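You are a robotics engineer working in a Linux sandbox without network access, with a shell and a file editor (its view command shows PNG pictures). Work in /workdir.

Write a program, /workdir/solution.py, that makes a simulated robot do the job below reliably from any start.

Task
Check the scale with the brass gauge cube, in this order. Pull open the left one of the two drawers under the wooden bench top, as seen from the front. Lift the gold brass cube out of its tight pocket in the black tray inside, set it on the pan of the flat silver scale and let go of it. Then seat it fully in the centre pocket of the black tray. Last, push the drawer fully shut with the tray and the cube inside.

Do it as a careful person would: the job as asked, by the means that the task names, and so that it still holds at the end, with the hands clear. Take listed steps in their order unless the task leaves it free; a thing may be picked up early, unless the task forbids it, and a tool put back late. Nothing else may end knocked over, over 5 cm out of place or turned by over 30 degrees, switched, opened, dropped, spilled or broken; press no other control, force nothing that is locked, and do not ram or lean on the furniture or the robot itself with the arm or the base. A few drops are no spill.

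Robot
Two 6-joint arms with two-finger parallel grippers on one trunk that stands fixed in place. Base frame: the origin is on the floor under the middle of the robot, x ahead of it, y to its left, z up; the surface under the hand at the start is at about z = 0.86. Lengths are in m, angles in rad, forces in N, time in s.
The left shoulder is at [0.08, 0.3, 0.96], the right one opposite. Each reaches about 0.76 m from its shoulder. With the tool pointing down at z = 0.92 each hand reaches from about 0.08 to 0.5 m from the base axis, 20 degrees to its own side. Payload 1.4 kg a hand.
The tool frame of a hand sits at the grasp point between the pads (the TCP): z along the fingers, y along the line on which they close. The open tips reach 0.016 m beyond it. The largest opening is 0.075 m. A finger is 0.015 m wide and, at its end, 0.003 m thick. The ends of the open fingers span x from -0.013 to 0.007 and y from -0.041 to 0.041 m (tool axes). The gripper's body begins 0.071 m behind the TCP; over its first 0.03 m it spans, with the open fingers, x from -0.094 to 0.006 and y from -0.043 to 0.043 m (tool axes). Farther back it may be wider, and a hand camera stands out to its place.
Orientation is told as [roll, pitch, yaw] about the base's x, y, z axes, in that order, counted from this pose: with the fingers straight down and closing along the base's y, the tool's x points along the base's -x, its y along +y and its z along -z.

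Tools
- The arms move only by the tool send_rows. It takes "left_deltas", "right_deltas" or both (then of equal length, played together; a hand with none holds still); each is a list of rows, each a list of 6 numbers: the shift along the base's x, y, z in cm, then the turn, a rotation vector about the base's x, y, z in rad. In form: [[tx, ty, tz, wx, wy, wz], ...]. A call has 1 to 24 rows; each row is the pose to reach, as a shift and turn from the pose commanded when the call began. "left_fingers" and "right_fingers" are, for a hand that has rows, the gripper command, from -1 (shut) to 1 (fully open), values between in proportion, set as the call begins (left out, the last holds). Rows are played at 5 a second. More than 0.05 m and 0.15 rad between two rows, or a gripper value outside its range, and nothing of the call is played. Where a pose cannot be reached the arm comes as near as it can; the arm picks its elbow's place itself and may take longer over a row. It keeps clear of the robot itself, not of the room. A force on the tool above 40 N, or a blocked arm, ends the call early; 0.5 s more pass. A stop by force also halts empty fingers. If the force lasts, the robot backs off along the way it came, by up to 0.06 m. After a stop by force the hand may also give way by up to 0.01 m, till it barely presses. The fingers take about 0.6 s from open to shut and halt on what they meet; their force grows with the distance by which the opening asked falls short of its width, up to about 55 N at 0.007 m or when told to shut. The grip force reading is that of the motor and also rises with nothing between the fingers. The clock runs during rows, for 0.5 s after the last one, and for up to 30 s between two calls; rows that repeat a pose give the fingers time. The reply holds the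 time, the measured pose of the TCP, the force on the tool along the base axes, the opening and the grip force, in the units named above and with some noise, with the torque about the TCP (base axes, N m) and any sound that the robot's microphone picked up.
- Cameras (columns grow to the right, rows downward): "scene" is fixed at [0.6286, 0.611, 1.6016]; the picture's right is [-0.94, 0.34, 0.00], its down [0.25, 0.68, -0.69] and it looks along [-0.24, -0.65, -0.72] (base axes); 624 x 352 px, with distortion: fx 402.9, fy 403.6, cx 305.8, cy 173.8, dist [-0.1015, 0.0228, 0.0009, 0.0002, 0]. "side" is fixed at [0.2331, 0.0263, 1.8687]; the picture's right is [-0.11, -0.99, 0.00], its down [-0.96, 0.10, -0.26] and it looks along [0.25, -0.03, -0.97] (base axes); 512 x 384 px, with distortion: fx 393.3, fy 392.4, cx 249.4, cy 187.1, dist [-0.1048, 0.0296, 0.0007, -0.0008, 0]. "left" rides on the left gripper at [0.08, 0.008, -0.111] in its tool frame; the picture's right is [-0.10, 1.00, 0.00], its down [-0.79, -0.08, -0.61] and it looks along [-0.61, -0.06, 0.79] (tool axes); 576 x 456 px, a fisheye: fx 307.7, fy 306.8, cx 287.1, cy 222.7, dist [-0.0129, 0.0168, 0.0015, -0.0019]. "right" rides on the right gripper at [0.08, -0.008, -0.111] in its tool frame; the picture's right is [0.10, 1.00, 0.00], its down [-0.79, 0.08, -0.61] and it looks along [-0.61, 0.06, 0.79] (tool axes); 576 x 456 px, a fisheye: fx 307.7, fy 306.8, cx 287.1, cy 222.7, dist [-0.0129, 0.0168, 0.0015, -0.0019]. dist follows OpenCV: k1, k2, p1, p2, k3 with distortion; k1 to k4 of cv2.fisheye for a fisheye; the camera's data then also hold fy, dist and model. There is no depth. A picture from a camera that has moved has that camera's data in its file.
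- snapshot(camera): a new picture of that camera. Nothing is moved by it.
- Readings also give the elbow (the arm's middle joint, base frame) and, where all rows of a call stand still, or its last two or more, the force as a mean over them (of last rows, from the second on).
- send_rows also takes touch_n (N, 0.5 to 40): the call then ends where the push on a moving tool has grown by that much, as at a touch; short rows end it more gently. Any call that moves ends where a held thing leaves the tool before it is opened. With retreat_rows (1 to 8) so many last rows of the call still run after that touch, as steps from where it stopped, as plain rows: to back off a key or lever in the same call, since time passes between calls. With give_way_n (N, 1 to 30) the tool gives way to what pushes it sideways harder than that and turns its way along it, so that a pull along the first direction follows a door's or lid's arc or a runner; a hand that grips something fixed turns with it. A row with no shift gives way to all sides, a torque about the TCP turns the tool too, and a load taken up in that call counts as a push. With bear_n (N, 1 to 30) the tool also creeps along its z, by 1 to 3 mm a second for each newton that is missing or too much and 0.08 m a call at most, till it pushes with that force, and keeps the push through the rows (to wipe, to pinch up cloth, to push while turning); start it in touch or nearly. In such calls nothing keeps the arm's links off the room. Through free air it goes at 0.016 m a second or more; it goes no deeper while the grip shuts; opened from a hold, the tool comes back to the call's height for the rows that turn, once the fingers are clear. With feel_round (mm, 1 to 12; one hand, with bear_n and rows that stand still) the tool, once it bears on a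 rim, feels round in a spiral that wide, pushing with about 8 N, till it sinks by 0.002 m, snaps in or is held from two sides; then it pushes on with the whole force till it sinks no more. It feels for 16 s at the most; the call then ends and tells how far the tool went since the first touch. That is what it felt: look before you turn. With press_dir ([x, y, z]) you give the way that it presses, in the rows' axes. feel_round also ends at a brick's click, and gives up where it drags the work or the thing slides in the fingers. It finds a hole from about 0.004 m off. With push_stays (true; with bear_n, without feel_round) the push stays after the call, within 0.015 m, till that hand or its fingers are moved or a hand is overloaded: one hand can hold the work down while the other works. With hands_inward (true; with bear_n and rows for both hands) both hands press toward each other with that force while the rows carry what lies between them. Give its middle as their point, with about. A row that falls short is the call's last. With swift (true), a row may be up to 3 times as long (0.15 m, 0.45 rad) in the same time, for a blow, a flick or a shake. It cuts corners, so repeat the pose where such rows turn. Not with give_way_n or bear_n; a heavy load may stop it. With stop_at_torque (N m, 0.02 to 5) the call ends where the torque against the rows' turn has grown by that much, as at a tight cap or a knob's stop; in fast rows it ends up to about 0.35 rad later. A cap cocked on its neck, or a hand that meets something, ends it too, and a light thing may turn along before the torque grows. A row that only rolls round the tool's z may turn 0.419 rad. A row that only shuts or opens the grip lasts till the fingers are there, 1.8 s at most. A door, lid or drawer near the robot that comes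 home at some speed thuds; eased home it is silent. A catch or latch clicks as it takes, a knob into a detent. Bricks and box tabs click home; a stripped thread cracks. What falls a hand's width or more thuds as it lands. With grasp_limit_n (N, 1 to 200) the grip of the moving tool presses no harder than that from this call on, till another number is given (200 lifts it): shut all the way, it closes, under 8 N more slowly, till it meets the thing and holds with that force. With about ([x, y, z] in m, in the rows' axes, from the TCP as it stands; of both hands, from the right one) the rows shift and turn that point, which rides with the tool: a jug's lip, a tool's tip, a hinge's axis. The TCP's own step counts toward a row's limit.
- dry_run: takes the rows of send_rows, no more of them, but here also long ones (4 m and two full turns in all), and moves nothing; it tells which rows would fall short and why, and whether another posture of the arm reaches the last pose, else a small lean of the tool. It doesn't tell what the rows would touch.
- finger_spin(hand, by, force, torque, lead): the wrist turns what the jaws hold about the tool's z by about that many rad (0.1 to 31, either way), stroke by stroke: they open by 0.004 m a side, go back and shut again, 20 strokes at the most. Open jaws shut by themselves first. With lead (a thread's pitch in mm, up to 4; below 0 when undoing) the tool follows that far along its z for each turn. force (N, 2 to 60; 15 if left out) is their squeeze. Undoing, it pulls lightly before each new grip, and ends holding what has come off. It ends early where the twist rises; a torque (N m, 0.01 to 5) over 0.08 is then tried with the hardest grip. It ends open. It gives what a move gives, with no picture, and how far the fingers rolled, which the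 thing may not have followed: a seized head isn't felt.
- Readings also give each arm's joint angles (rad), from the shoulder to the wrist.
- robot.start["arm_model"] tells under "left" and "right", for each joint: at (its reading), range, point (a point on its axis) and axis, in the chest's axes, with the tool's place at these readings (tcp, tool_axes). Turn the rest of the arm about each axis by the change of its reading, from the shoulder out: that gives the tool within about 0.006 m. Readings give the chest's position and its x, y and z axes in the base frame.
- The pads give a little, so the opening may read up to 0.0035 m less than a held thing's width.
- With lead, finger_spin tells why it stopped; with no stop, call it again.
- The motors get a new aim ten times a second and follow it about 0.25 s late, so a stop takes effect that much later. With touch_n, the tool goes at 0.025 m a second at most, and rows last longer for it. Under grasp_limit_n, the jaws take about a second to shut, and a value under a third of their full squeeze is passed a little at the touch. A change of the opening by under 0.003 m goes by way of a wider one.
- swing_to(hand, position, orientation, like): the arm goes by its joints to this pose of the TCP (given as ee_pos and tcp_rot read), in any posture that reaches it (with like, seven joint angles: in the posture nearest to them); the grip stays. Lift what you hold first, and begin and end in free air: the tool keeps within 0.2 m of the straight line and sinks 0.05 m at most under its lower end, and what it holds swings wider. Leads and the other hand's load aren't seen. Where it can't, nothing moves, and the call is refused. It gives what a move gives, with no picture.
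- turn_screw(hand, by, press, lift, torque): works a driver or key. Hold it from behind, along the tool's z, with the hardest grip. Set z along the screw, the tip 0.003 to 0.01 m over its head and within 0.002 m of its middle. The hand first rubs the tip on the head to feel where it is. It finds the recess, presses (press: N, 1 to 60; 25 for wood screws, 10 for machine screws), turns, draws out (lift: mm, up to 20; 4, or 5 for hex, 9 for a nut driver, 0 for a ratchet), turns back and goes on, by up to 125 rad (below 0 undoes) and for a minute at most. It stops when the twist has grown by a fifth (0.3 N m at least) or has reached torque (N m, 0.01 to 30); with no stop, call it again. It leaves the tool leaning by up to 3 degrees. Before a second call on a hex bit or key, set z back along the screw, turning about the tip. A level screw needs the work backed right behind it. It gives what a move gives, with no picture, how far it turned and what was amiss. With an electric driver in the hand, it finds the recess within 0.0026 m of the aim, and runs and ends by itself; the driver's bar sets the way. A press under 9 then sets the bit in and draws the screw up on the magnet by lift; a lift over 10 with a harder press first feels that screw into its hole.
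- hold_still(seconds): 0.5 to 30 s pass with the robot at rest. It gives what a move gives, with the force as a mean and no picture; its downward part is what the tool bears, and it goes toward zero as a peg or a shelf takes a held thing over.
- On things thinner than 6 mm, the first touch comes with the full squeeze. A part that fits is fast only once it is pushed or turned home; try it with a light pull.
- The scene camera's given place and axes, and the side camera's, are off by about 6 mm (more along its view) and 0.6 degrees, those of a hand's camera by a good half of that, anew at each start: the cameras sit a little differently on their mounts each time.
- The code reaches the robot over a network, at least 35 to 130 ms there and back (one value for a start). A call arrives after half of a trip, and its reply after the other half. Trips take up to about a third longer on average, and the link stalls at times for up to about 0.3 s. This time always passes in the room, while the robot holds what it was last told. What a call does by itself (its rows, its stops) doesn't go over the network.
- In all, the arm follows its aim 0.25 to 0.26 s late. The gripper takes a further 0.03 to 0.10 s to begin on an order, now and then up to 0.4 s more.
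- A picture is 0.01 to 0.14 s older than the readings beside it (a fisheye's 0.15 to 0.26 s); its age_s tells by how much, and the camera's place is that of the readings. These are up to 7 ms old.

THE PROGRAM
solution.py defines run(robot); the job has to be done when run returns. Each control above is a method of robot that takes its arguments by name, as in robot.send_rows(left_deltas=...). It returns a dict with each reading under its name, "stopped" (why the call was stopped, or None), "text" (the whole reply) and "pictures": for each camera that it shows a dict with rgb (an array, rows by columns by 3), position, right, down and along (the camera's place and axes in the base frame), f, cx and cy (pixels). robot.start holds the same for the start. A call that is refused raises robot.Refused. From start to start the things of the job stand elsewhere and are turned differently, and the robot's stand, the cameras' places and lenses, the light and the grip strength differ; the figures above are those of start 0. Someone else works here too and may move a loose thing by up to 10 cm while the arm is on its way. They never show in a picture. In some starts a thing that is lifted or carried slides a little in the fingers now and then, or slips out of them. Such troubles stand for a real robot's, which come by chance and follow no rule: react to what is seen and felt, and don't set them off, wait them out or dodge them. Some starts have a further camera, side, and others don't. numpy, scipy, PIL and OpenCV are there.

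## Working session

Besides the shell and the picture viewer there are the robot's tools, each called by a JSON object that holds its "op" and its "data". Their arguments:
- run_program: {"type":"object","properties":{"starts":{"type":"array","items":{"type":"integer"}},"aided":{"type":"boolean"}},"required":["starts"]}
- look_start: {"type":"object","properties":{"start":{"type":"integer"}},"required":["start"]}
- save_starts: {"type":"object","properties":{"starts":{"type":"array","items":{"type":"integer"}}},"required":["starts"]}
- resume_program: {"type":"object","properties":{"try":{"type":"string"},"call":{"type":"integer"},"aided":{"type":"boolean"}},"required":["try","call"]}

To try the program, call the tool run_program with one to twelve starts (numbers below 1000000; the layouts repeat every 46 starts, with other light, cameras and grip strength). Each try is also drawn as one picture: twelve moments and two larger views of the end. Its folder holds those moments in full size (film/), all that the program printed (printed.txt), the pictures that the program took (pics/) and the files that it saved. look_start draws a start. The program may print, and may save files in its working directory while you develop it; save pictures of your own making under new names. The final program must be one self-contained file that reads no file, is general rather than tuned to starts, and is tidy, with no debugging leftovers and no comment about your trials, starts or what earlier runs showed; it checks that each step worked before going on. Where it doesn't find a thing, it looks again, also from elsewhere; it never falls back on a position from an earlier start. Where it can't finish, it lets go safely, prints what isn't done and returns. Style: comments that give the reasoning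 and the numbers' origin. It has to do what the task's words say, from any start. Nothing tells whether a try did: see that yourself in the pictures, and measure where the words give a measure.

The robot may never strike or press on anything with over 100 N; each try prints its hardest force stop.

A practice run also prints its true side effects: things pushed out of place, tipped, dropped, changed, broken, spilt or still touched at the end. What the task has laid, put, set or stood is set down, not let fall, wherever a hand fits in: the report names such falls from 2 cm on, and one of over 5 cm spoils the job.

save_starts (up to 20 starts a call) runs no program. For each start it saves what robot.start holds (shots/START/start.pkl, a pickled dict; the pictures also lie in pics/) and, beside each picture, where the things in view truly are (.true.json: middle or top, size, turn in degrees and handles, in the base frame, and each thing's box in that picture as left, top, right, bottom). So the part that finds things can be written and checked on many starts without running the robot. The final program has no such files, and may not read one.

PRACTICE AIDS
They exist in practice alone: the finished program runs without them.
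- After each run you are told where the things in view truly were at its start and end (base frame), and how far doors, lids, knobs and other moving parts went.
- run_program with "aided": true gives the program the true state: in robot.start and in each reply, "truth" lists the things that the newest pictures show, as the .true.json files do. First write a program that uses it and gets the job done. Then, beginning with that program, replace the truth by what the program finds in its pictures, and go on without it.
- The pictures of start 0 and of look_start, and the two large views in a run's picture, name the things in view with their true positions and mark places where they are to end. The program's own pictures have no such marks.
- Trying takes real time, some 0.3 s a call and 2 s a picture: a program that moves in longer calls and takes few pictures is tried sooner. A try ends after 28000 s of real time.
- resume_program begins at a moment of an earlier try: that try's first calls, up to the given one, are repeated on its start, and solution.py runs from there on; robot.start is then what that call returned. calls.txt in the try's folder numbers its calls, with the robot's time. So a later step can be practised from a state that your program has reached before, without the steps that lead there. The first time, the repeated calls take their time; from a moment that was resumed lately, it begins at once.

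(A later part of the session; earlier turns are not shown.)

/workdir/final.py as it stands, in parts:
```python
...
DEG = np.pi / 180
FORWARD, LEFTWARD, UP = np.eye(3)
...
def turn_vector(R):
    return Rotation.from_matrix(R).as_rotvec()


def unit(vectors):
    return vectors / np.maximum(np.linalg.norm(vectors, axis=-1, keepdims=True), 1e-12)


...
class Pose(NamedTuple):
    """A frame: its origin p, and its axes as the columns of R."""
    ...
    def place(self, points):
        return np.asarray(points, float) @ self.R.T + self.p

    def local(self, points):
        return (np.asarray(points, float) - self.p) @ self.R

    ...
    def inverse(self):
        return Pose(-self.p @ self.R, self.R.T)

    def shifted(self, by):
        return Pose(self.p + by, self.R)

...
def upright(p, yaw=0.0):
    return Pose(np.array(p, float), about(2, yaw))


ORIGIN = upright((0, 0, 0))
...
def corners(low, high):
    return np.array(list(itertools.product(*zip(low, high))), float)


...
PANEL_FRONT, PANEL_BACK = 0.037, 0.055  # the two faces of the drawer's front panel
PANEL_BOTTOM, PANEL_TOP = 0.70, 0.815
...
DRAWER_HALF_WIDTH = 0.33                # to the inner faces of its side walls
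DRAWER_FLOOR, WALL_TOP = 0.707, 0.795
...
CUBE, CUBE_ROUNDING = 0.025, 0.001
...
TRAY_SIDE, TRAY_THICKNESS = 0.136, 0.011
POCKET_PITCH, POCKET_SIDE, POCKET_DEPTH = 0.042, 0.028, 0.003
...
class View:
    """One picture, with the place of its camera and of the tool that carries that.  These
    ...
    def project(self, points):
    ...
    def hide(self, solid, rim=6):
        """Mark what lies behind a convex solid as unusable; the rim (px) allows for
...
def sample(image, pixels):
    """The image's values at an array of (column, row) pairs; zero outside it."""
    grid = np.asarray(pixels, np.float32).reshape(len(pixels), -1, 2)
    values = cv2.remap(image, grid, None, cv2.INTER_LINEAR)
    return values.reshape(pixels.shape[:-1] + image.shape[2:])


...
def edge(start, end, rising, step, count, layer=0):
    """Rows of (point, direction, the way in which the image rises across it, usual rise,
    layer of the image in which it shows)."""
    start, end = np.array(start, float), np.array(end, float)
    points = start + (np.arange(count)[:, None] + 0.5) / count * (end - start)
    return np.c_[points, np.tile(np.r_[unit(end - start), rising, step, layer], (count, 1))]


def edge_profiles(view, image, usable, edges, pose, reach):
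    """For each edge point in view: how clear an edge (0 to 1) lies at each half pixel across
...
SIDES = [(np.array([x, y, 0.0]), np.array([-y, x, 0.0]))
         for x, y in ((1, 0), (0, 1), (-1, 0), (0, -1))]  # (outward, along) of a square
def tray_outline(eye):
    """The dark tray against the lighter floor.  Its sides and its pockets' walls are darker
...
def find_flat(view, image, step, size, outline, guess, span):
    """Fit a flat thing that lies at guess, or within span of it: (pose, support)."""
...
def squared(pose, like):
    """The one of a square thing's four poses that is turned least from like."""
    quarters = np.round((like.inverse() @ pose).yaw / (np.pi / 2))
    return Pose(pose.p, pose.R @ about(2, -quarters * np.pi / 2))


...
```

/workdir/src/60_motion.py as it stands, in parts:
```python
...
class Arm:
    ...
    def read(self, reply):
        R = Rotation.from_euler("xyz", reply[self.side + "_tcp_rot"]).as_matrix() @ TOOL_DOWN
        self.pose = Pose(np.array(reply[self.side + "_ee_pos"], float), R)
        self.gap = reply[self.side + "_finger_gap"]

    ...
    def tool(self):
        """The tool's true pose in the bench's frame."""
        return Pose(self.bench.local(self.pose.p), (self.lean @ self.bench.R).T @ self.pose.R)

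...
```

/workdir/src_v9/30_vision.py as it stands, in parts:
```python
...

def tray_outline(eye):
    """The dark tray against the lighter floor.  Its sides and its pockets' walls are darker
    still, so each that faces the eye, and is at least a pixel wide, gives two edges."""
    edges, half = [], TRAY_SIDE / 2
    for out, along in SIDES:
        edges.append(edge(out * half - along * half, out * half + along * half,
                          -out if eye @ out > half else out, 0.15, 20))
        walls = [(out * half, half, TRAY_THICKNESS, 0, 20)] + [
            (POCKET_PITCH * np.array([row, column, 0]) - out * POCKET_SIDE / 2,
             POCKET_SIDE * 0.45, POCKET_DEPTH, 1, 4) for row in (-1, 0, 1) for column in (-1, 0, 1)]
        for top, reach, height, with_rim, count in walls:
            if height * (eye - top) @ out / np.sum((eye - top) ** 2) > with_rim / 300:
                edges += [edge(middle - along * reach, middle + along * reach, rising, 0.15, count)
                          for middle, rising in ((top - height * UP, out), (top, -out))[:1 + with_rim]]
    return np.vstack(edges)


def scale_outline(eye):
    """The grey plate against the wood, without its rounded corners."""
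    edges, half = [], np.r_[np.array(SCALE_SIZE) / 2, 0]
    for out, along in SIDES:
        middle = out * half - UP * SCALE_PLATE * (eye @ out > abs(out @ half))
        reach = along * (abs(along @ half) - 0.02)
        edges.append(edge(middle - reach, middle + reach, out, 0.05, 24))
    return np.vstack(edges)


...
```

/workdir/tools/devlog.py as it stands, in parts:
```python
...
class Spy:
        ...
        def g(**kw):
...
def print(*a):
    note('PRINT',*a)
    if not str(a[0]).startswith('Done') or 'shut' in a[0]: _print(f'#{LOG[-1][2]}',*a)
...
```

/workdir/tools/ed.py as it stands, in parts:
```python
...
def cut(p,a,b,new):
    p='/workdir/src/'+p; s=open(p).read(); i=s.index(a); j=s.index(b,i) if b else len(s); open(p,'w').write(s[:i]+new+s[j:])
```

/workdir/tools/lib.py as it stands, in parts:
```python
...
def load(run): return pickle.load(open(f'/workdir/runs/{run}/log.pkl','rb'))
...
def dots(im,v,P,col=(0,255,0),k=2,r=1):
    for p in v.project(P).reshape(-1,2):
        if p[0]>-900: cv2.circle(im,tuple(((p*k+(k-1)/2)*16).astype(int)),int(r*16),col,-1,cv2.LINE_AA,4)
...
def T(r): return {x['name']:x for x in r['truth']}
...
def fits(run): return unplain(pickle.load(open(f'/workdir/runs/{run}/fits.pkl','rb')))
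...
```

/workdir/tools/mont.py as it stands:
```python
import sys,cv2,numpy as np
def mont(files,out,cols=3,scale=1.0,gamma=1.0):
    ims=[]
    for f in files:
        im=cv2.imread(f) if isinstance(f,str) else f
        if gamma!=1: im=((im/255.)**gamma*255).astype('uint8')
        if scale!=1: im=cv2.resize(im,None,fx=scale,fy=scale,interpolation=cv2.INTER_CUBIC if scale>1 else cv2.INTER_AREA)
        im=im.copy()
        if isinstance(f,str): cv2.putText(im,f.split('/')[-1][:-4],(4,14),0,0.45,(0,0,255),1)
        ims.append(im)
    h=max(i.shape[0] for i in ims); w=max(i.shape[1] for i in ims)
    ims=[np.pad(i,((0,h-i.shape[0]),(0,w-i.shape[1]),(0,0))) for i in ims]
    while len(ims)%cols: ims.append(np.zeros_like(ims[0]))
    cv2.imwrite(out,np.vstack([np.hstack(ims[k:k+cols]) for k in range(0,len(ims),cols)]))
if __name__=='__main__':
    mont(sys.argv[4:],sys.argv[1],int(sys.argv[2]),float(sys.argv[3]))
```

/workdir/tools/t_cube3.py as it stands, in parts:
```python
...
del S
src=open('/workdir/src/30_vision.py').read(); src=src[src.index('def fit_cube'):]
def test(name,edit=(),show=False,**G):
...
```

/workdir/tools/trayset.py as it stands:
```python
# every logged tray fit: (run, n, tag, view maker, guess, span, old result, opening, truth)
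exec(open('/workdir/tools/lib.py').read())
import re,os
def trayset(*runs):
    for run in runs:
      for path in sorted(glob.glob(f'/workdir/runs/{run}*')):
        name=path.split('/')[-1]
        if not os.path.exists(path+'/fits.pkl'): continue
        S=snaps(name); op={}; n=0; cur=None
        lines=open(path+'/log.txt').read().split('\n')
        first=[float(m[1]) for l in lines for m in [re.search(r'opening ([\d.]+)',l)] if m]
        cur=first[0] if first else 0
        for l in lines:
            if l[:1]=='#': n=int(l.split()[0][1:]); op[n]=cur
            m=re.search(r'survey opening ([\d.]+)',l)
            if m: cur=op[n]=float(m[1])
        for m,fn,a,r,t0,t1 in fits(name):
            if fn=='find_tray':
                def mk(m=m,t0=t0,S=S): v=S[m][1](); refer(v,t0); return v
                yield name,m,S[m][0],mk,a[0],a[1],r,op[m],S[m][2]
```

View /tmp/ov.png

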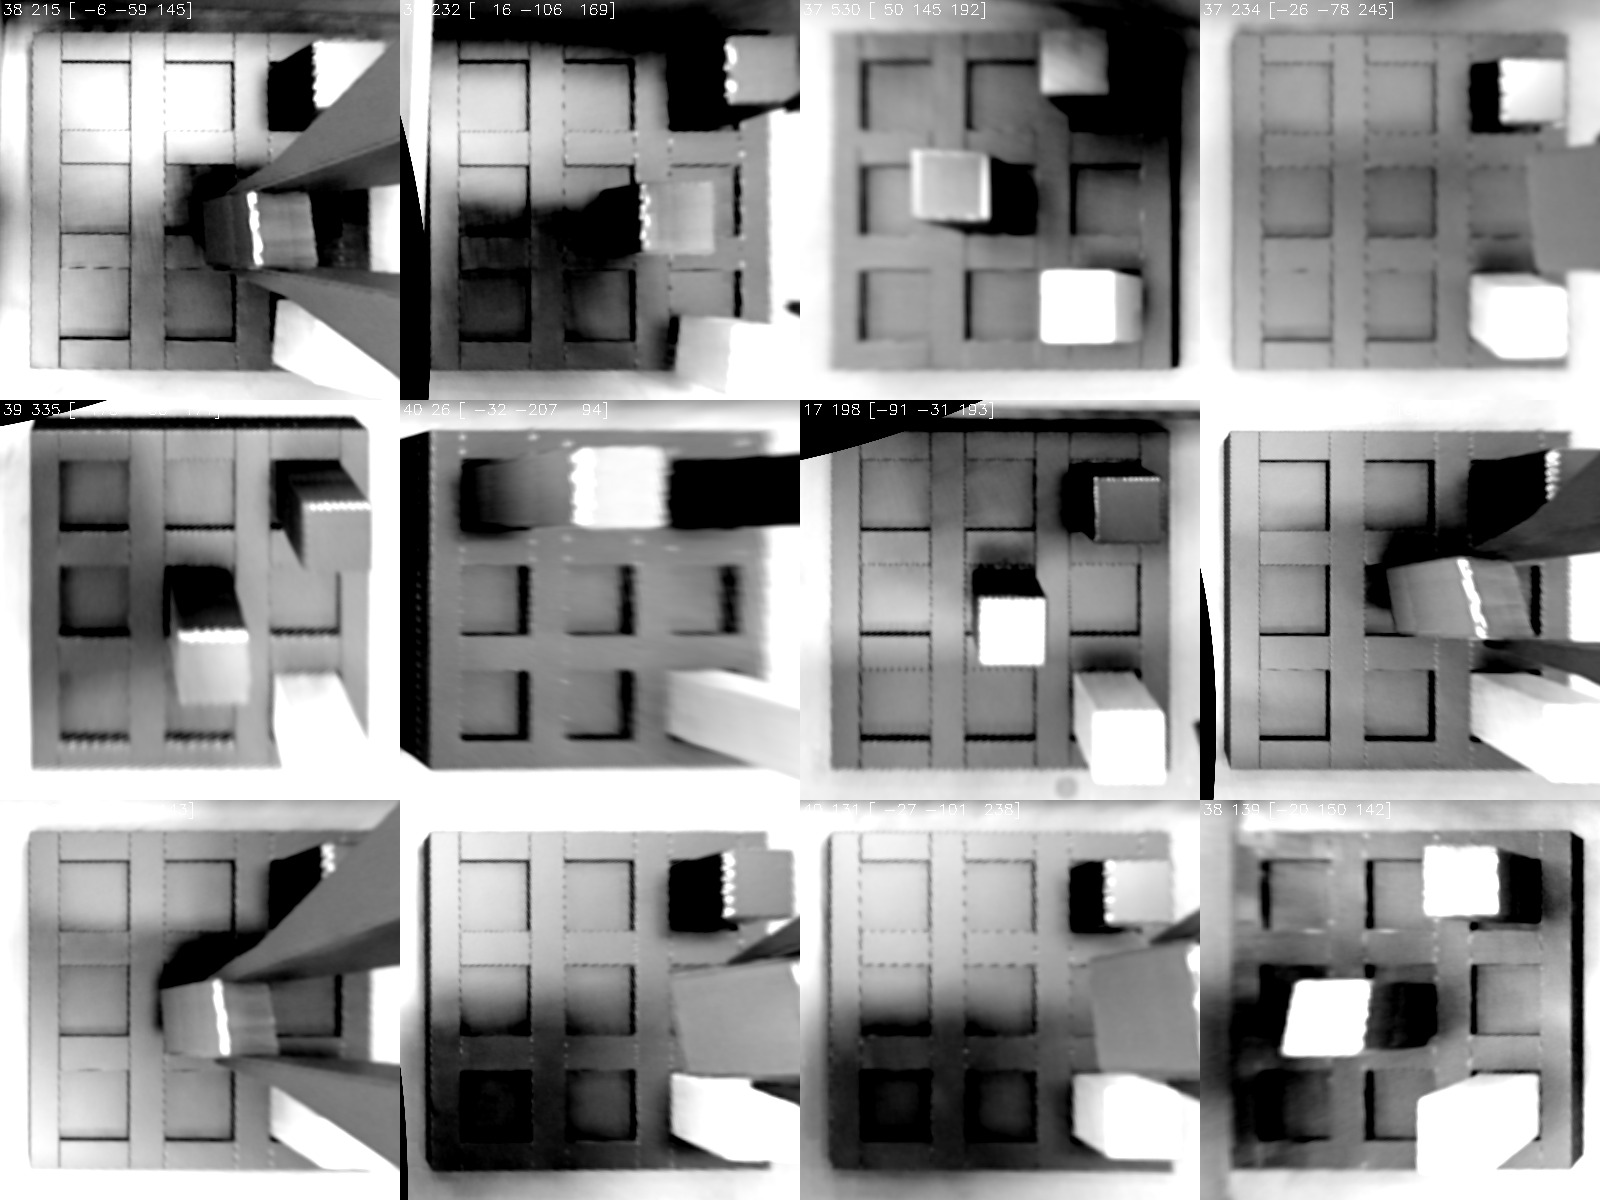

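```bash
cd /workdir && cat > /tmp/mk.py <<'EOF'
exec(open('/workdir/tools/trayset.py').read())
out=[]; last=None
for name,m,tag,mk,guess,span,old,op,r in trayset('038','039','04'):
    if name!=last: F=fits(name); last=name
    t=T(r); c,q=t.get('brass cube'),t.get('black sample tray middle centre pocket')
    cs=[t0.inverse()@res for k,fn,a,res,t0,t1 in F if k==m and fn=='find_cube' and res is not None]
    if not(c and q and cs): continue
    rel=upright(np.array(q['top'])+UP*0.003,(q['yaw']+90)*DEG).local(c['centre'])
    if np.linalg.norm(rel)>0.2: continue
    v=mk(); pic=list(r['pictures'].values())[0]
    S=None
    out.append(dict(name=name,m=m,tag=tag,guess=tuple(guess),span=span,op=op,rel=rel,cube=(v.tool@cs[0]).p,held=('land' in tag or 'seat' in tag),heldpose=tuple(v.tool@cs[0]),
        eye=v.eye,axes=v.axes,focal=v.focal,middle=v.middle,dist=v.dist,tool=tuple(v.tool),light=v.light.astype(np.float16),free=np.packbits(v.free>0)))
print(len(out)); pickle.dump(out,open('/workdir/trayset.pkl','wb'))
EOF
python3 /tmp/mk.py; cat > tools/traybench.py <<'EOF'
exec(open('/workdir/tools/lib.py').read())
import time as _t
DATA=pickle.load(open('/workdir/trayset.pkl','rb'))
def mkview(d,m2=None):
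    v=View.__new__(View); v.eye,v.axes,v.focal,v.middle,v.dist=(d[k] for k in('eye','axes','focal','middle','dist')); v.fisheye=True; v.tool=Pose(*d['tool'])
    v.light=d['light'].astype(np.float32); v.free=np.unpackbits(d['free']).reshape(v.light.shape).astype(np.float32)
    if d['held']: v.hide(Pose(*d['heldpose']).place(corners([-CUBE/2]*3,[CUBE/2]*3)),4)
    back = PANEL_BACK - d['op'] + 0.01
    if v.eye[0] < back:
        for y in np.arange(-0.35, 0.35, 0.05): v.hide(corners((back - 0.04, y, PANEL_BOTTOM), (back, y + 0.05, PANEL_TOP)))
    if m2 is not None:
        side=np.sign(v.eye[1]); y=DRAWER_HALF_WIDTH-m2
        if abs(v.eye[1])>y:
            for x in np.arange(back-0.04,0,0.05): v.hide(corners((x,side*y,PANEL_BOTTOM),(x+0.05,side*(y+0.04),WALL_TOP)))
    return v
def error(d,v,pose):
    pose=squared(pose,ORIGIN); e=pose.place(d['rel'])-d['cube']; s=unit(d['cube']-v.eye); a=e@s
    return 1000*np.hypot(np.linalg.norm(e-a*s),a*0.05/np.linalg.norm(d['cube']-v.eye))
def bench(fn,m2=None,sel=None,least=.6,show=True,shake=0):
    res=[]; t=_t.time(); rnd=np.random.default_rng(1)
    for d in DATA:
        if sel and not sel(d): continue
        v=mkview(d,m2); g=Pose(*d['guess'])
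        if shake: g=g.shifted(rnd.normal(size=3)*shake*[1,1,.5])
        pose,sup=fn(v,g,d['span']); res.append((d,error(d,v,pose),sup))
    E=np.array([r[1] for r in res]); S=np.array([r[2] for r in res])
    print(f'n {len(E)} med {np.median(E):.2f} p90 {np.percentile(E,90):.2f} wrong(>4) {np.sum(E>4)} none {np.sum(S<=least)} accepted wrong {np.sum((E>4)&(S>least))} right sup pct {np.percentile(S[E<=4],[0,1,5,50]).round(2)} wrong sup {np.sort(S[E>4]).round(2)[-8:]} t {(_t.time()-t)/len(E):.2f}')
    if show: print('  ',' '.join(f"{d['name'][1:3]}_{d['name'][9:]}#{d['m']}{'*' if d['span'] else ''}:{e:.0f}/{s:.2f}" for d,e,s in res if e>4 or s<=least))
    return res
def current(v,g,span): return find_flat(v, v.light, 0.25, [TRAY_SIDE] * 2, tray_outline, g, span)
EOF
cat > /tmp/t.py <<'EOF'
exec(open('/workdir/tools/traybench.py').read())
bench(current)
EOF
time python3 /tmp/t.py
```

```text
713
n 713 med 1.18 p90 4.99 wrong(>4) 87 none 15 accepted wrong 74 right sup pct [0.57 0.66 0.71 0.84] wrong sup [0.89 0.89 0.89 0.91 0.92 0.94 0.98 1.  ] t 0.63
   38_13#183*:6/0.76 38_17#25*:5/0.82 38_17#29:13/0.98 38_17#31:22/1.00 38_17#200*:17/0.85 38_22#177*:14/0.82 38_26#145:5/0.94 38_26#149*:17/0.87 38_30#19*:4/0.72 38_30#186*:19/0.89 38_31#168:4/0.89 38_31#172*:11/0.83 38_32#139*:16/0.83 38_33#153*:6/0.79 39_34#151:5/0.70 39_34#155*:13/0.79 39_35#18*:5/0.88 39_35#157*:15/0.82 39_36#127*:20/0.84 39_37#191*:7/0.83 39_37#234*:13/0.83 39_37#278*:6/0.67 39_37#324*:10/0.61 39_37#328*:5/0.69 39_37#334*:8/0.60 39_37#338*:8/0.56 39_37#348*:8/0.51 39_37#360*:5/0.83 39_37#380*:7/0.88 39_37#386:5/0.85 39_37#404:4/0.86 39_37#408*:19/0.61 39_37#451*:12/0.69 39_37#491*:10/0.71 39_37#534*:16/0.84 39_37#553*:7/0.87 39_37#570:5/0.86 39_38#115*:6/0.73 39_38#139*:16/0.85 39_38#158*:16/0.70 39_38#161:11/0.74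 39_38#183*:10/0.78 39_39#244*:11/0.80 39_39#285:6/0.81 39_39#289*:9/0.82 39_39#335*:10/0.84 39_40#151:5/0.78 39_40#155*:20/0.77 39_41#220*:12/0.80 39_42#115*:16/0.84 39_43#30:4/0.69 39_43#120*:4/0.89 39_43#143*:16/0.81 39_44#107*:9/0.85 39_44#135*:18/0.86 39_44#221*:19/0.84 39_45#164:2/0.57 39_45#168*:21/0.72 40_37#26*:5/0.76 40_37#28*:5/0.84 40_37#157*:6/0.78 40_37#247*:5/0.72 40_37#272:4/0.80 40_37#294*:5/0.81 40_37#297:5/0.92 40_37#323:4/0.78 40_38#118*:5/0.81 40_38#142:6/0.79 40_38#186:5/0.60 40_38#203*:20/0.63 40_38#206:27/0.51 40_38#208:15/0.63 40_38#275:5/0.78 40_39#418*:11/0.47 40_39#426:6/0.41 40_39#461:4/0.91 41_37#25*:5/0.78 41_37#34:6/0.71 41_38#169*:1/0.57 41_38#173*:16/0.54 41_38#177*:30/0.43 41_38#181*:22/0.49 41_38#185*:15/0.52 41_38#189*:15/0.59 41_38#193*:74/0.52 41_38#216*:40/0.42 41_38#285*:5/0.83 41_39#294:8/0.85 41_39#337:7/0.84
real	7m33.555s
user	12m59.128s
sys	0m9.802s
```

```bash
cd /workdir && sed -i 's/v.tool@cs\[0\]/v.tool@cs[-1]/g' /tmp/mk.py && python3 /tmp/mk.py && cat >> tools/traybench.py <<'EOF'
cv2.setNumThreads(1)
def hard(d): return d['name'][9:] in('38',) or (d['name']=='039_start37' and 315<d['m']<360) or d['name']=='040_start39' and d['m']>410 or (d['m']*7+len(d['tag']))%8==0
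EOF
cat > /tmp/t.py <<'EOF'
exec(open('/workdir/tools/traybench.py').read())
def lines_outline(usual,steep):
  def f(eye):
    edges=[tray_outline(eye)]; px=np.linalg.norm(eye)/300
    if eye[2]/np.linalg.norm(eye)>steep:
      for out, along in SIDES:
        for row in (-1,0,1):
            for column in (-1,0,1):
                top=POCKET_PITCH*np.array([row,column,0])-out*POCKET_SIDE/2; reach=POCKET_SIDE*.45
                if not POCKET_DEPTH * (eye - top) @ out / np.sum((eye - top) ** 2) > 1 / 300:
                    edges+=[edge(top+s*out*px-along*reach,top+s*out*px+along*reach,s*out,usual,2) for s in (1,-1)]
    return np.vstack(edges)
  return f
k=sys.argv[1]
if k=='0': bench(current,None,hard); bench(current,0.005,hard)
if k=='1': 
    for u,s in((0.05,.75),(0.1,.75)): bench(lambda v,g,span: find_flat(v, v.light, 0.25, [TRAY_SIDE] * 2, lines_outline(u,s), g, span),0.005,hard)
EOF
export OMP_NUM_THREADS=1 OPENBLAS_NUM_THREADS=1; python3 /tmp/t.py 0 > /tmp/o0 & python3 /tmp/t.py 1 >/tmp/o1; wait; cat /tmp/o0 /tmp/o1
```

```text
713
n 162 med 1.26 p90 8.35 wrong(>4) 33 none 14 accepted wrong 20 right sup pct [0.57 0.61 0.69 0.83] wrong sup [0.79 0.81 0.83 0.83 0.85 0.85 0.86 0.91] t 0.76
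   38_30#19*:4/0.72 39_37#191*:7/0.83 39_37#324*:10/0.61 39_37#328*:5/0.69 39_37#334*:8/0.60 39_37#338*:8/0.56 39_37#348*:8/0.51 39_38#115*:6/0.73 39_38#139*:16/0.85 39_38#158*:16/0.70 39_38#161:11/0.74 39_44#135*:18/0.86 40_37#247*:5/0.72 40_38#118*:5/0.81 40_38#142:6/0.79 40_38#186:5/0.60 40_38#203*:20/0.63 40_38#206:27/0.51 40_38#208:15/0.63 40_38#275:5/0.78 40_39#418*:11/0.47 40_39#426:6/0.41 40_39#461:4/0.91 41_37#34:6/0.71 41_38#169*:1/0.57 41_38#173*:16/0.54 41_38#177*:30/0.43 41_38#181*:22/0.49 41_38#185*:15/0.52 41_38#189*:15/0.59 41_38#193*:74/0.52 41_38#216*:40/0.42 41_38#285*:5/0.83 41_39#294:8/0.85
n 162 med 1.24 p90 7.97 wrong(>4) 33 none 11 accepted wrong 22 right sup pct [0.62 0.66 0.71 0.83] wrong sup [0.78 0.78 0.83 0.83 0.85 0.85 0.86 0.91] t 0.75
   38_30#19*:4/0.72 39_37#191*:7/0.83 39_37#324*:10/0.61 39_37#328*:5/0.69 39_37#334*:8/0.60 39_37#338*:8/0.56 39_37#348*:8/0.51 39_38#139*:16/0.85 39_38#161:14/0.71 39_44#135*:18/0.86 40_37#247*:5/0.72 40_38#142:6/0.76 40_38#186:5/0.60 40_38#188*:7/0.68 40_38#203*:21/0.70 40_38#206:24/0.52 40_38#208:26/0.60 40_38#215:14/0.60 40_38#249:5/0.78 40_38#275:5/0.78 40_39#418*:11/0.47 40_39#426:6/0.41 40_39#461:4/0.91 41_37#34:6/0.71 41_38#146:7/0.63 41_38#177*:30/0.73 41_38#181*:22/0.49 41_38#185*:22/0.50 41_38#189*:13/0.61 41_38#193*:74/0.52 41_38#216*:40/0.42 41_38#285*:5/0.83 41_39#294:8/0.85
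n 162 med 1.17 p90 5.02 wrong(>4) 21 none 11 accepted wrong 13 right sup pct [0.56 0.58 0.62 0.78] wrong sup [0.75 0.77 0.81 0.83 0.83 0.85 0.86 0.86] t 1.04
   39_37#191*:7/0.83 39_37#328*:5/0.60 39_37#334*:3/0.59 39_37#338*:3/0.57 39_37#348*:3/0.56 39_38#139*:16/0.85 39_38#161:14/0.52 39_44#135*:18/0.86 40_38#142:6/0.77 40_38#186:5/0.72 40_38#203*:6/0.62 40_38#206:6/0.64 40_38#208:26/0.54 40_38#275:4/0.75 40_39#418*:11/0.52 40_39#426:7/0.41 40_39#461:4/0.86 41_37#34:6/0.71 41_38#177*:31/0.75 41_38#189*:39/0.41 41_38#193*:74/0.37 41_38#216*:63/0.42 41_38#285*:5/0.83 41_39#294:8/0.81
n 162 med 1.04 p90 5.38 wrong(>4) 22 none 17 accepted wrong 13 right sup pct [0.35 0.52 0.6  0.76] wrong sup [0.71 0.74 0.79 0.81 0.83 0.83 0.85 0.86] t 1.00
   39_37#191*:7/0.83 39_37#324*:3/0.57 39_37#328*:5/0.56 39_37#334*:4/0.58 39_37#338*:3/0.53 39_37#348*:3/0.52 39_38#139*:16/0.85 39_38#161:14/0.51 39_44#135*:18/0.86 40_38#142:6/0.74 40_38#186:5/0.69 40_38#203*:6/0.59 40_38#206:6/0.59 40_38#208:26/0.44 40_38#215:6/0.62 40_38#246*:5/0.64 40_38#275:4/0.71 40_39#418*:11/0.53 40_39#424:0/0.60 40_39#426:0/0.35 40_39#461:4/0.81 41_37#34:6/0.71 41_38#177*:30/0.70 41_38#181*:1/0.57 41_38#185*:2/0.59 41_38#189*:41/0.41 41_38#193*:74/0.33 41_38#216*:64/0.37 41_38#285*:5/0.83 41_39#294:8/0.79
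```

```bash
cd /workdir && cat >> tools/traybench.py <<'EOF'
def lines_outline(usual,steep):
  def f(eye):
    edges=[tray_outline(eye)]; px=np.linalg.norm(eye)/300
    if eye[2]/np.linalg.norm(eye)>steep:
      for out, along in SIDES:
        for row in (-1,0,1):
            for column in (-1,0,1):
                top=POCKET_PITCH*np.array([row,column,0])-out*POCKET_SIDE/2; reach=POCKET_SIDE*.45
                if not POCKET_DEPTH * (eye - top) @ out / np.sum((eye - top) ** 2) > 1 / 300:
                    edges+=[edge(top+s*out*px-along*reach,top+s*out*px+along*reach,s*out,usual,2) for s in (1,-1)]
    return np.vstack(edges)
  return f
def draw(d,v,pose,outline,k=2):
    im=cv2.cvtColor(np.clip((v.light-np.median(v.light[:200]))*130+128,0,255).astype('uint8'),cv2.COLOR_GRAY2BGR); im[v.free==0,0]=160
    im=cv2.resize(im,None,fx=k,fy=k,interpolation=cv2.INTER_CUBIC); E=outline(pose.local(v.eye)); px=v.project(pose.place(E[:,:3])); ok=sample(v.free,px)>.99
    cl,_=edge_profiles(v,v.light,np.ones_like(v.free),E,pose,8)
    if len(cl)==len(px):
        for p,c in zip(px[ok],cl[ok,16]): cv2.circle(im,tuple((p*k+.5).astype(int)),1,(0,255,0) if c>.4 else (0,0,255),-1)
    else: dots(im,v,pose.place(E[:,:3]),(0,255,255),k)
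    c=np.clip(v.project(pose.p),(130,130),(446,326)).astype(int)*k; im=im[c[1]-130*k:c[1]+130*k,c[0]-130*k:c[0]+130*k].copy()
    cv2.putText(im,f"{d['name']}#{d['m']}",(4,20),0,.6,(0,255,255),2); return im
def show(keys,fn,outline,m2=0.005):
    ims=[]
    for d in DATA:
        if f"{d['name'][1:3]}_{d['name'][9:]}#{d['m']}" in keys:
            v=mkview(d,m2); g=Pose(*d['guess']); pose,s=fn(v,g,d['span']); ims.append(draw(d,v,pose,outline)); q=g.inverse()@squared(pose,g)
            print(d['name'],d['m'],d['tag'],round(s,2),round(error(d,v,pose)),(q.p*1000).round(),(turn_vector(q.R)/DEG).round(1))
    while len(ims)%4: ims.append(ims[0]*0)
    cv2.imwrite('/tmp/ov.png',np.vstack([np.hstack(ims[i:i+4]) for i in range(0,len(ims),4)]))
EOF
cat > /tmp/t.py <<'EOF'
exec(open('/workdir/tools/traybench.py').read())
O=lines_outline(.05,.75)
show('39_38#161 40_38#203 40_38#208 40_39#418 40_39#426 41_38#177 41_37#34 41_39#294'.split(),lambda v,g,span: find_flat(v, v.light, 0.25, [TRAY_SIDE] * 2, O, g, span),O)
EOF
python3 /tmp/t.py
```

```text
039_start38 161 take_bearings<land<seat 0.52 14 [-1.  1. -1.] [1.2 0.3 0.1]
040_start38 203 take_bearings<land<seat 0.62 6 [ 4. -8.  2.] [-0.4  2.1  0.9]
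040_start38 208 take_bearings<land<seat 0.54 26 [-2.  2. -2.] [-0.1 -3.2 -0.7]
040_start39 418 survey<find_missing<once 0.52 11 [ 11. -11.   9.] [-1.6  8.3 -1.3]
040_start39 426 take_bearings<pick<once 0.41 7 [ 8. -0. -0.] [ 0.4  4.8 -1.2]
041_start37 34 take_bearings<pick 0.71 6 [10.  4. -7.] [ 2.8  1.3 -0.4]
041_start38 177 take_bearings<land<seat 0.75 31 [ -3. -20.   2.] [ 1.8  0.4 -1.2]
041_start39 294 take_bearings<release<set_down 0.81 8 [-1. -1.  1.] [-0.  -0.2  0. ]
```

View /tmp/ov.png

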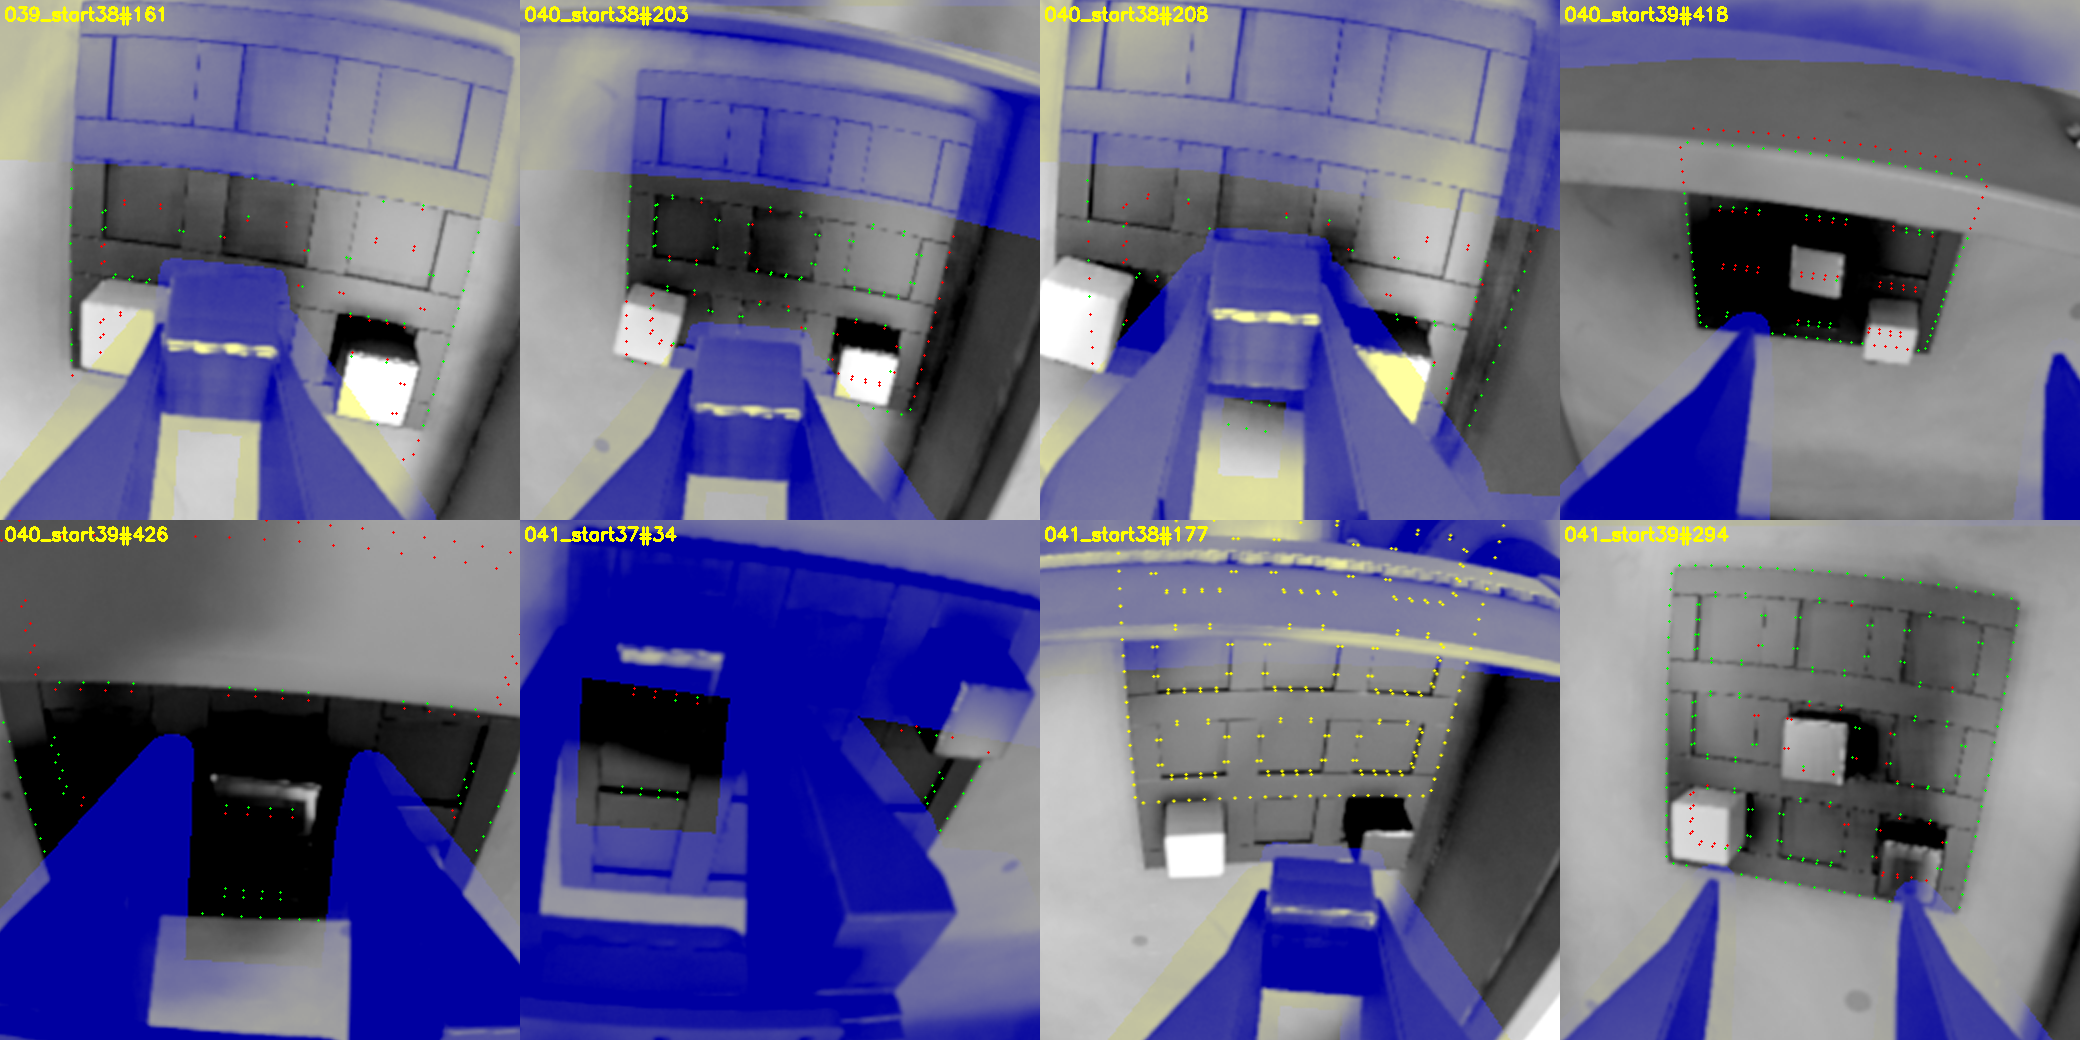

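```bash
cd /workdir && python3 - <<'EOF'
s=open('tools/traybench.py').read()
s=s.replace("    if v.eye[0] < back:","    if v.eye[0] < back and m2!='no':").replace("    if m2 is not None:","    if m2 not in(None,'no'):")
s=s.replace("def hard(d): return","ART='39_38#139 39_44#135 39_37#191 41_39#294 40_38#142 40_38#186 40_38#275 40_39#461 41_38#193 41_38#216'.split()\ndef key(d): return f\"{d['name'][1:3]}_{d['name'][9:]}#{d['m']}\"\ndef hard(d): return key(d) not in ART and hard_(d)\ndef hard_(d): return")
open('tools/traybench.py','w').write(s)
EOF
cat > /tmp/t.py <<'EOF'
exec(open('/workdir/tools/traybench.py').read())
k=sys.argv[1]; O=lines_outline(.05,.75)
f=lambda v,g,span: find_flat(v, v.light, 0.25, [TRAY_SIDE] * 2, O, g, span)
bench(f,None if k=='0' else 'no',hard,.5)
O=lines_outline(.04,.6)
bench(f,None if k=='0' else 'no',hard,.5)
EOF
export OMP_NUM_THREADS=1 OPENBLAS_NUM_THREADS=1; python3 /tmp/t.py 0 > /tmp/o0 & python3 /tmp/t.py 1 >/tmp/o1; wait; cat /tmp/o0 /tmp/o1
```

```text
n 152 med 0.95 p90 2.82 wrong(>4) 8 none 3 accepted wrong 5 right sup pct [0.56 0.58 0.62 0.79] wrong sup [0.34 0.37 0.41 0.52 0.6  0.71 0.75 0.83] t 1.01
   39_37#328*:5/0.60 40_38#246*:4/0.75 40_39#418*:11/0.52 40_39#426:7/0.41 41_37#34:6/0.71 41_38#177*:35/0.34 41_38#189*:42/0.37 41_38#285*:5/0.83
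n 152 med 0.98 p90 2.69 wrong(>4) 5 none 4 accepted wrong 3 right sup pct [0.35 0.48 0.62 0.78] wrong sup [0.34 0.37 0.62 0.69 0.83] t 1.03
   39_37#328*:5/0.62 40_39#418*:1/0.41 40_39#426:0/0.35 41_37#34:4/0.69 41_38#177*:17/0.34 41_38#189*:43/0.37 41_38#285*:5/0.83
n 152 med 0.90 p90 2.75 wrong(>4) 7 none 3 accepted wrong 4 right sup pct [0.56 0.57 0.61 0.79] wrong sup [0.34 0.37 0.41 0.51 0.52 0.75 0.83] t 1.02
   39_37#328*:5/0.51 40_38#246*:4/0.75 40_39#418*:11/0.52 40_39#426:7/0.41 41_38#177*:35/0.34 41_38#189*:42/0.37 41_38#285*:5/0.83
n 152 med 0.95 p90 2.62 wrong(>4) 4 none 4 accepted wrong 2 right sup pct [0.35 0.48 0.62 0.77] wrong sup [0.34 0.37 0.52 0.83] t 0.98
   39_37#328*:5/0.52 40_39#418*:1/0.41 40_39#426:0/0.35 41_38#177*:17/0.34 41_38#189*:43/0.37 41_38#285*:5/0.83
```

```bash
cd /workdir && cat > /tmp/e.py <<'EOF'
exec(open('/workdir/tools/ed.py').read())
cut('30_vision.py','def tray_outline(eye):','def scale_outline','''def tray_outline(eye):
    """The dark tray against the lighter floor.  Its sides and its pockets' walls are darker
    still, where they face the eye; from above, the pockets' other rims show as faint lines."""
    edges, half, pixel = [], TRAY_SIDE / 2, np.linalg.norm(eye) / 300  # the focal length is 307 px
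    for out, along in SIDES:
        def add(middle, reach, *rest):
            edges.append(edge(middle - along * reach, middle + along * reach, *rest))

        add(out * half, half, -out if eye @ out > half else out, 0.15, 20)
        if eye @ out > half:
            add(out * half - TRAY_THICKNESS * UP, half, out, 0.15, 20)
        for row, column in itertools.product((-1, 0, 1), repeat=2):
            rim = POCKET_PITCH * np.array([row, column, 0]) - out * POCKET_SIDE / 2
            if POCKET_DEPTH * unit(eye - rim) @ out > pixel:
                add(rim - POCKET_DEPTH * UP, 0.45 * POCKET_SIDE, out, 0.15, 4)
                add(rim, 0.45 * POCKET_SIDE, -out, 0.15, 4)
            elif unit(eye)[2] > STEEP:
                for rising in (out, -out):
                    add(rim + pixel * rising, 0.45 * POCKET_SIDE, rising, 0.04, 2)
    return np.vstack(edges)


''')
EOF
python3 /tmp/e.py; cat > /tmp/t.py <<'EOF'
exec(open('/workdir/tools/traybench.py').read())
k=sys.argv[1]; STEEP=.6
bench(current,'no',lambda d: key(d) not in ART and d['m']%2==int(k) and 'in_pocket' not in d['tag'] and 'release' not in d['tag'],.55)
sup=[]; rnd=np.random.default_rng(int(k))
for d in DATA[int(k)::14]:
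    v=mkview(d,'no'); g=Pose(*d['guess']); a=rnd.uniform(0,6.3); g=g.shifted(np.array([np.cos(a),np.sin(a),0])*rnd.uniform(.06,.25))
    if not sample(v.free,v.project(g.p[None]))[0]: continue
    p,s=current(v,g,0.03); 
    if error(d,v,p)>20: sup.append(s)
print('negatives',np.sort(sup).round(2))
EOF
export OMP_NUM_THREADS=1 OPENBLAS_NUM_THREADS=1; python3 /tmp/t.py 0 > /tmp/o0 & python3 /tmp/t.py 1 >/tmp/o1; wait; cat /tmp/o0 /tmp/o1
```

```text
n 299 med 1.00 p90 2.34 wrong(>4) 8 none 3 accepted wrong 7 right sup pct [0.35 0.57 0.69 0.8 ] wrong sup [0.52 0.7  0.7  0.71 0.74 0.75 0.78 0.8 ] t 0.86
   39_35#18*:4/0.78 39_37#32:4/0.71 39_37#328*:5/0.52 39_43#30:5/0.70 39_43#32:6/0.74 39_45#144*:5/0.75 40_37#26*:5/0.70 40_37#28*:5/0.80 40_39#418*:1/0.41 40_39#426:0/0.35
negatives [0.05 0.05 0.12 0.13 0.17 0.18 0.19 0.2  0.21 0.21 0.22 0.24 0.24 0.25 0.25 0.26 0.27 0.32 0.32 0.33 0.37 0.4  0.44 0.51 0.52 0.57 0.72]
n 319 med 0.92 p90 2.07 wrong(>4) 7 none 4 accepted wrong 3 right sup pct [0.61 0.62 0.7  0.8 ] wrong sup [0.35 0.37 0.5  0.55 0.7  0.7  0.83] t 0.90
   38_17#29:14/0.55 38_17#31:23/0.50 38_26#35:4/0.70 41_37#25*:4/0.70 41_38#177*:18/0.35 41_38#189*:42/0.37 41_38#285*:5/0.83
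negatives [0.04 0.08 0.09 0.1  0.15 0.2  0.2  0.21 0.21 0.24 0.25 0.27 0.29 0.37 0.39 0.43 0.43 0.44 0.45 0.47 0.49 0.5  0.55 0.62 0.64 0.66]
```

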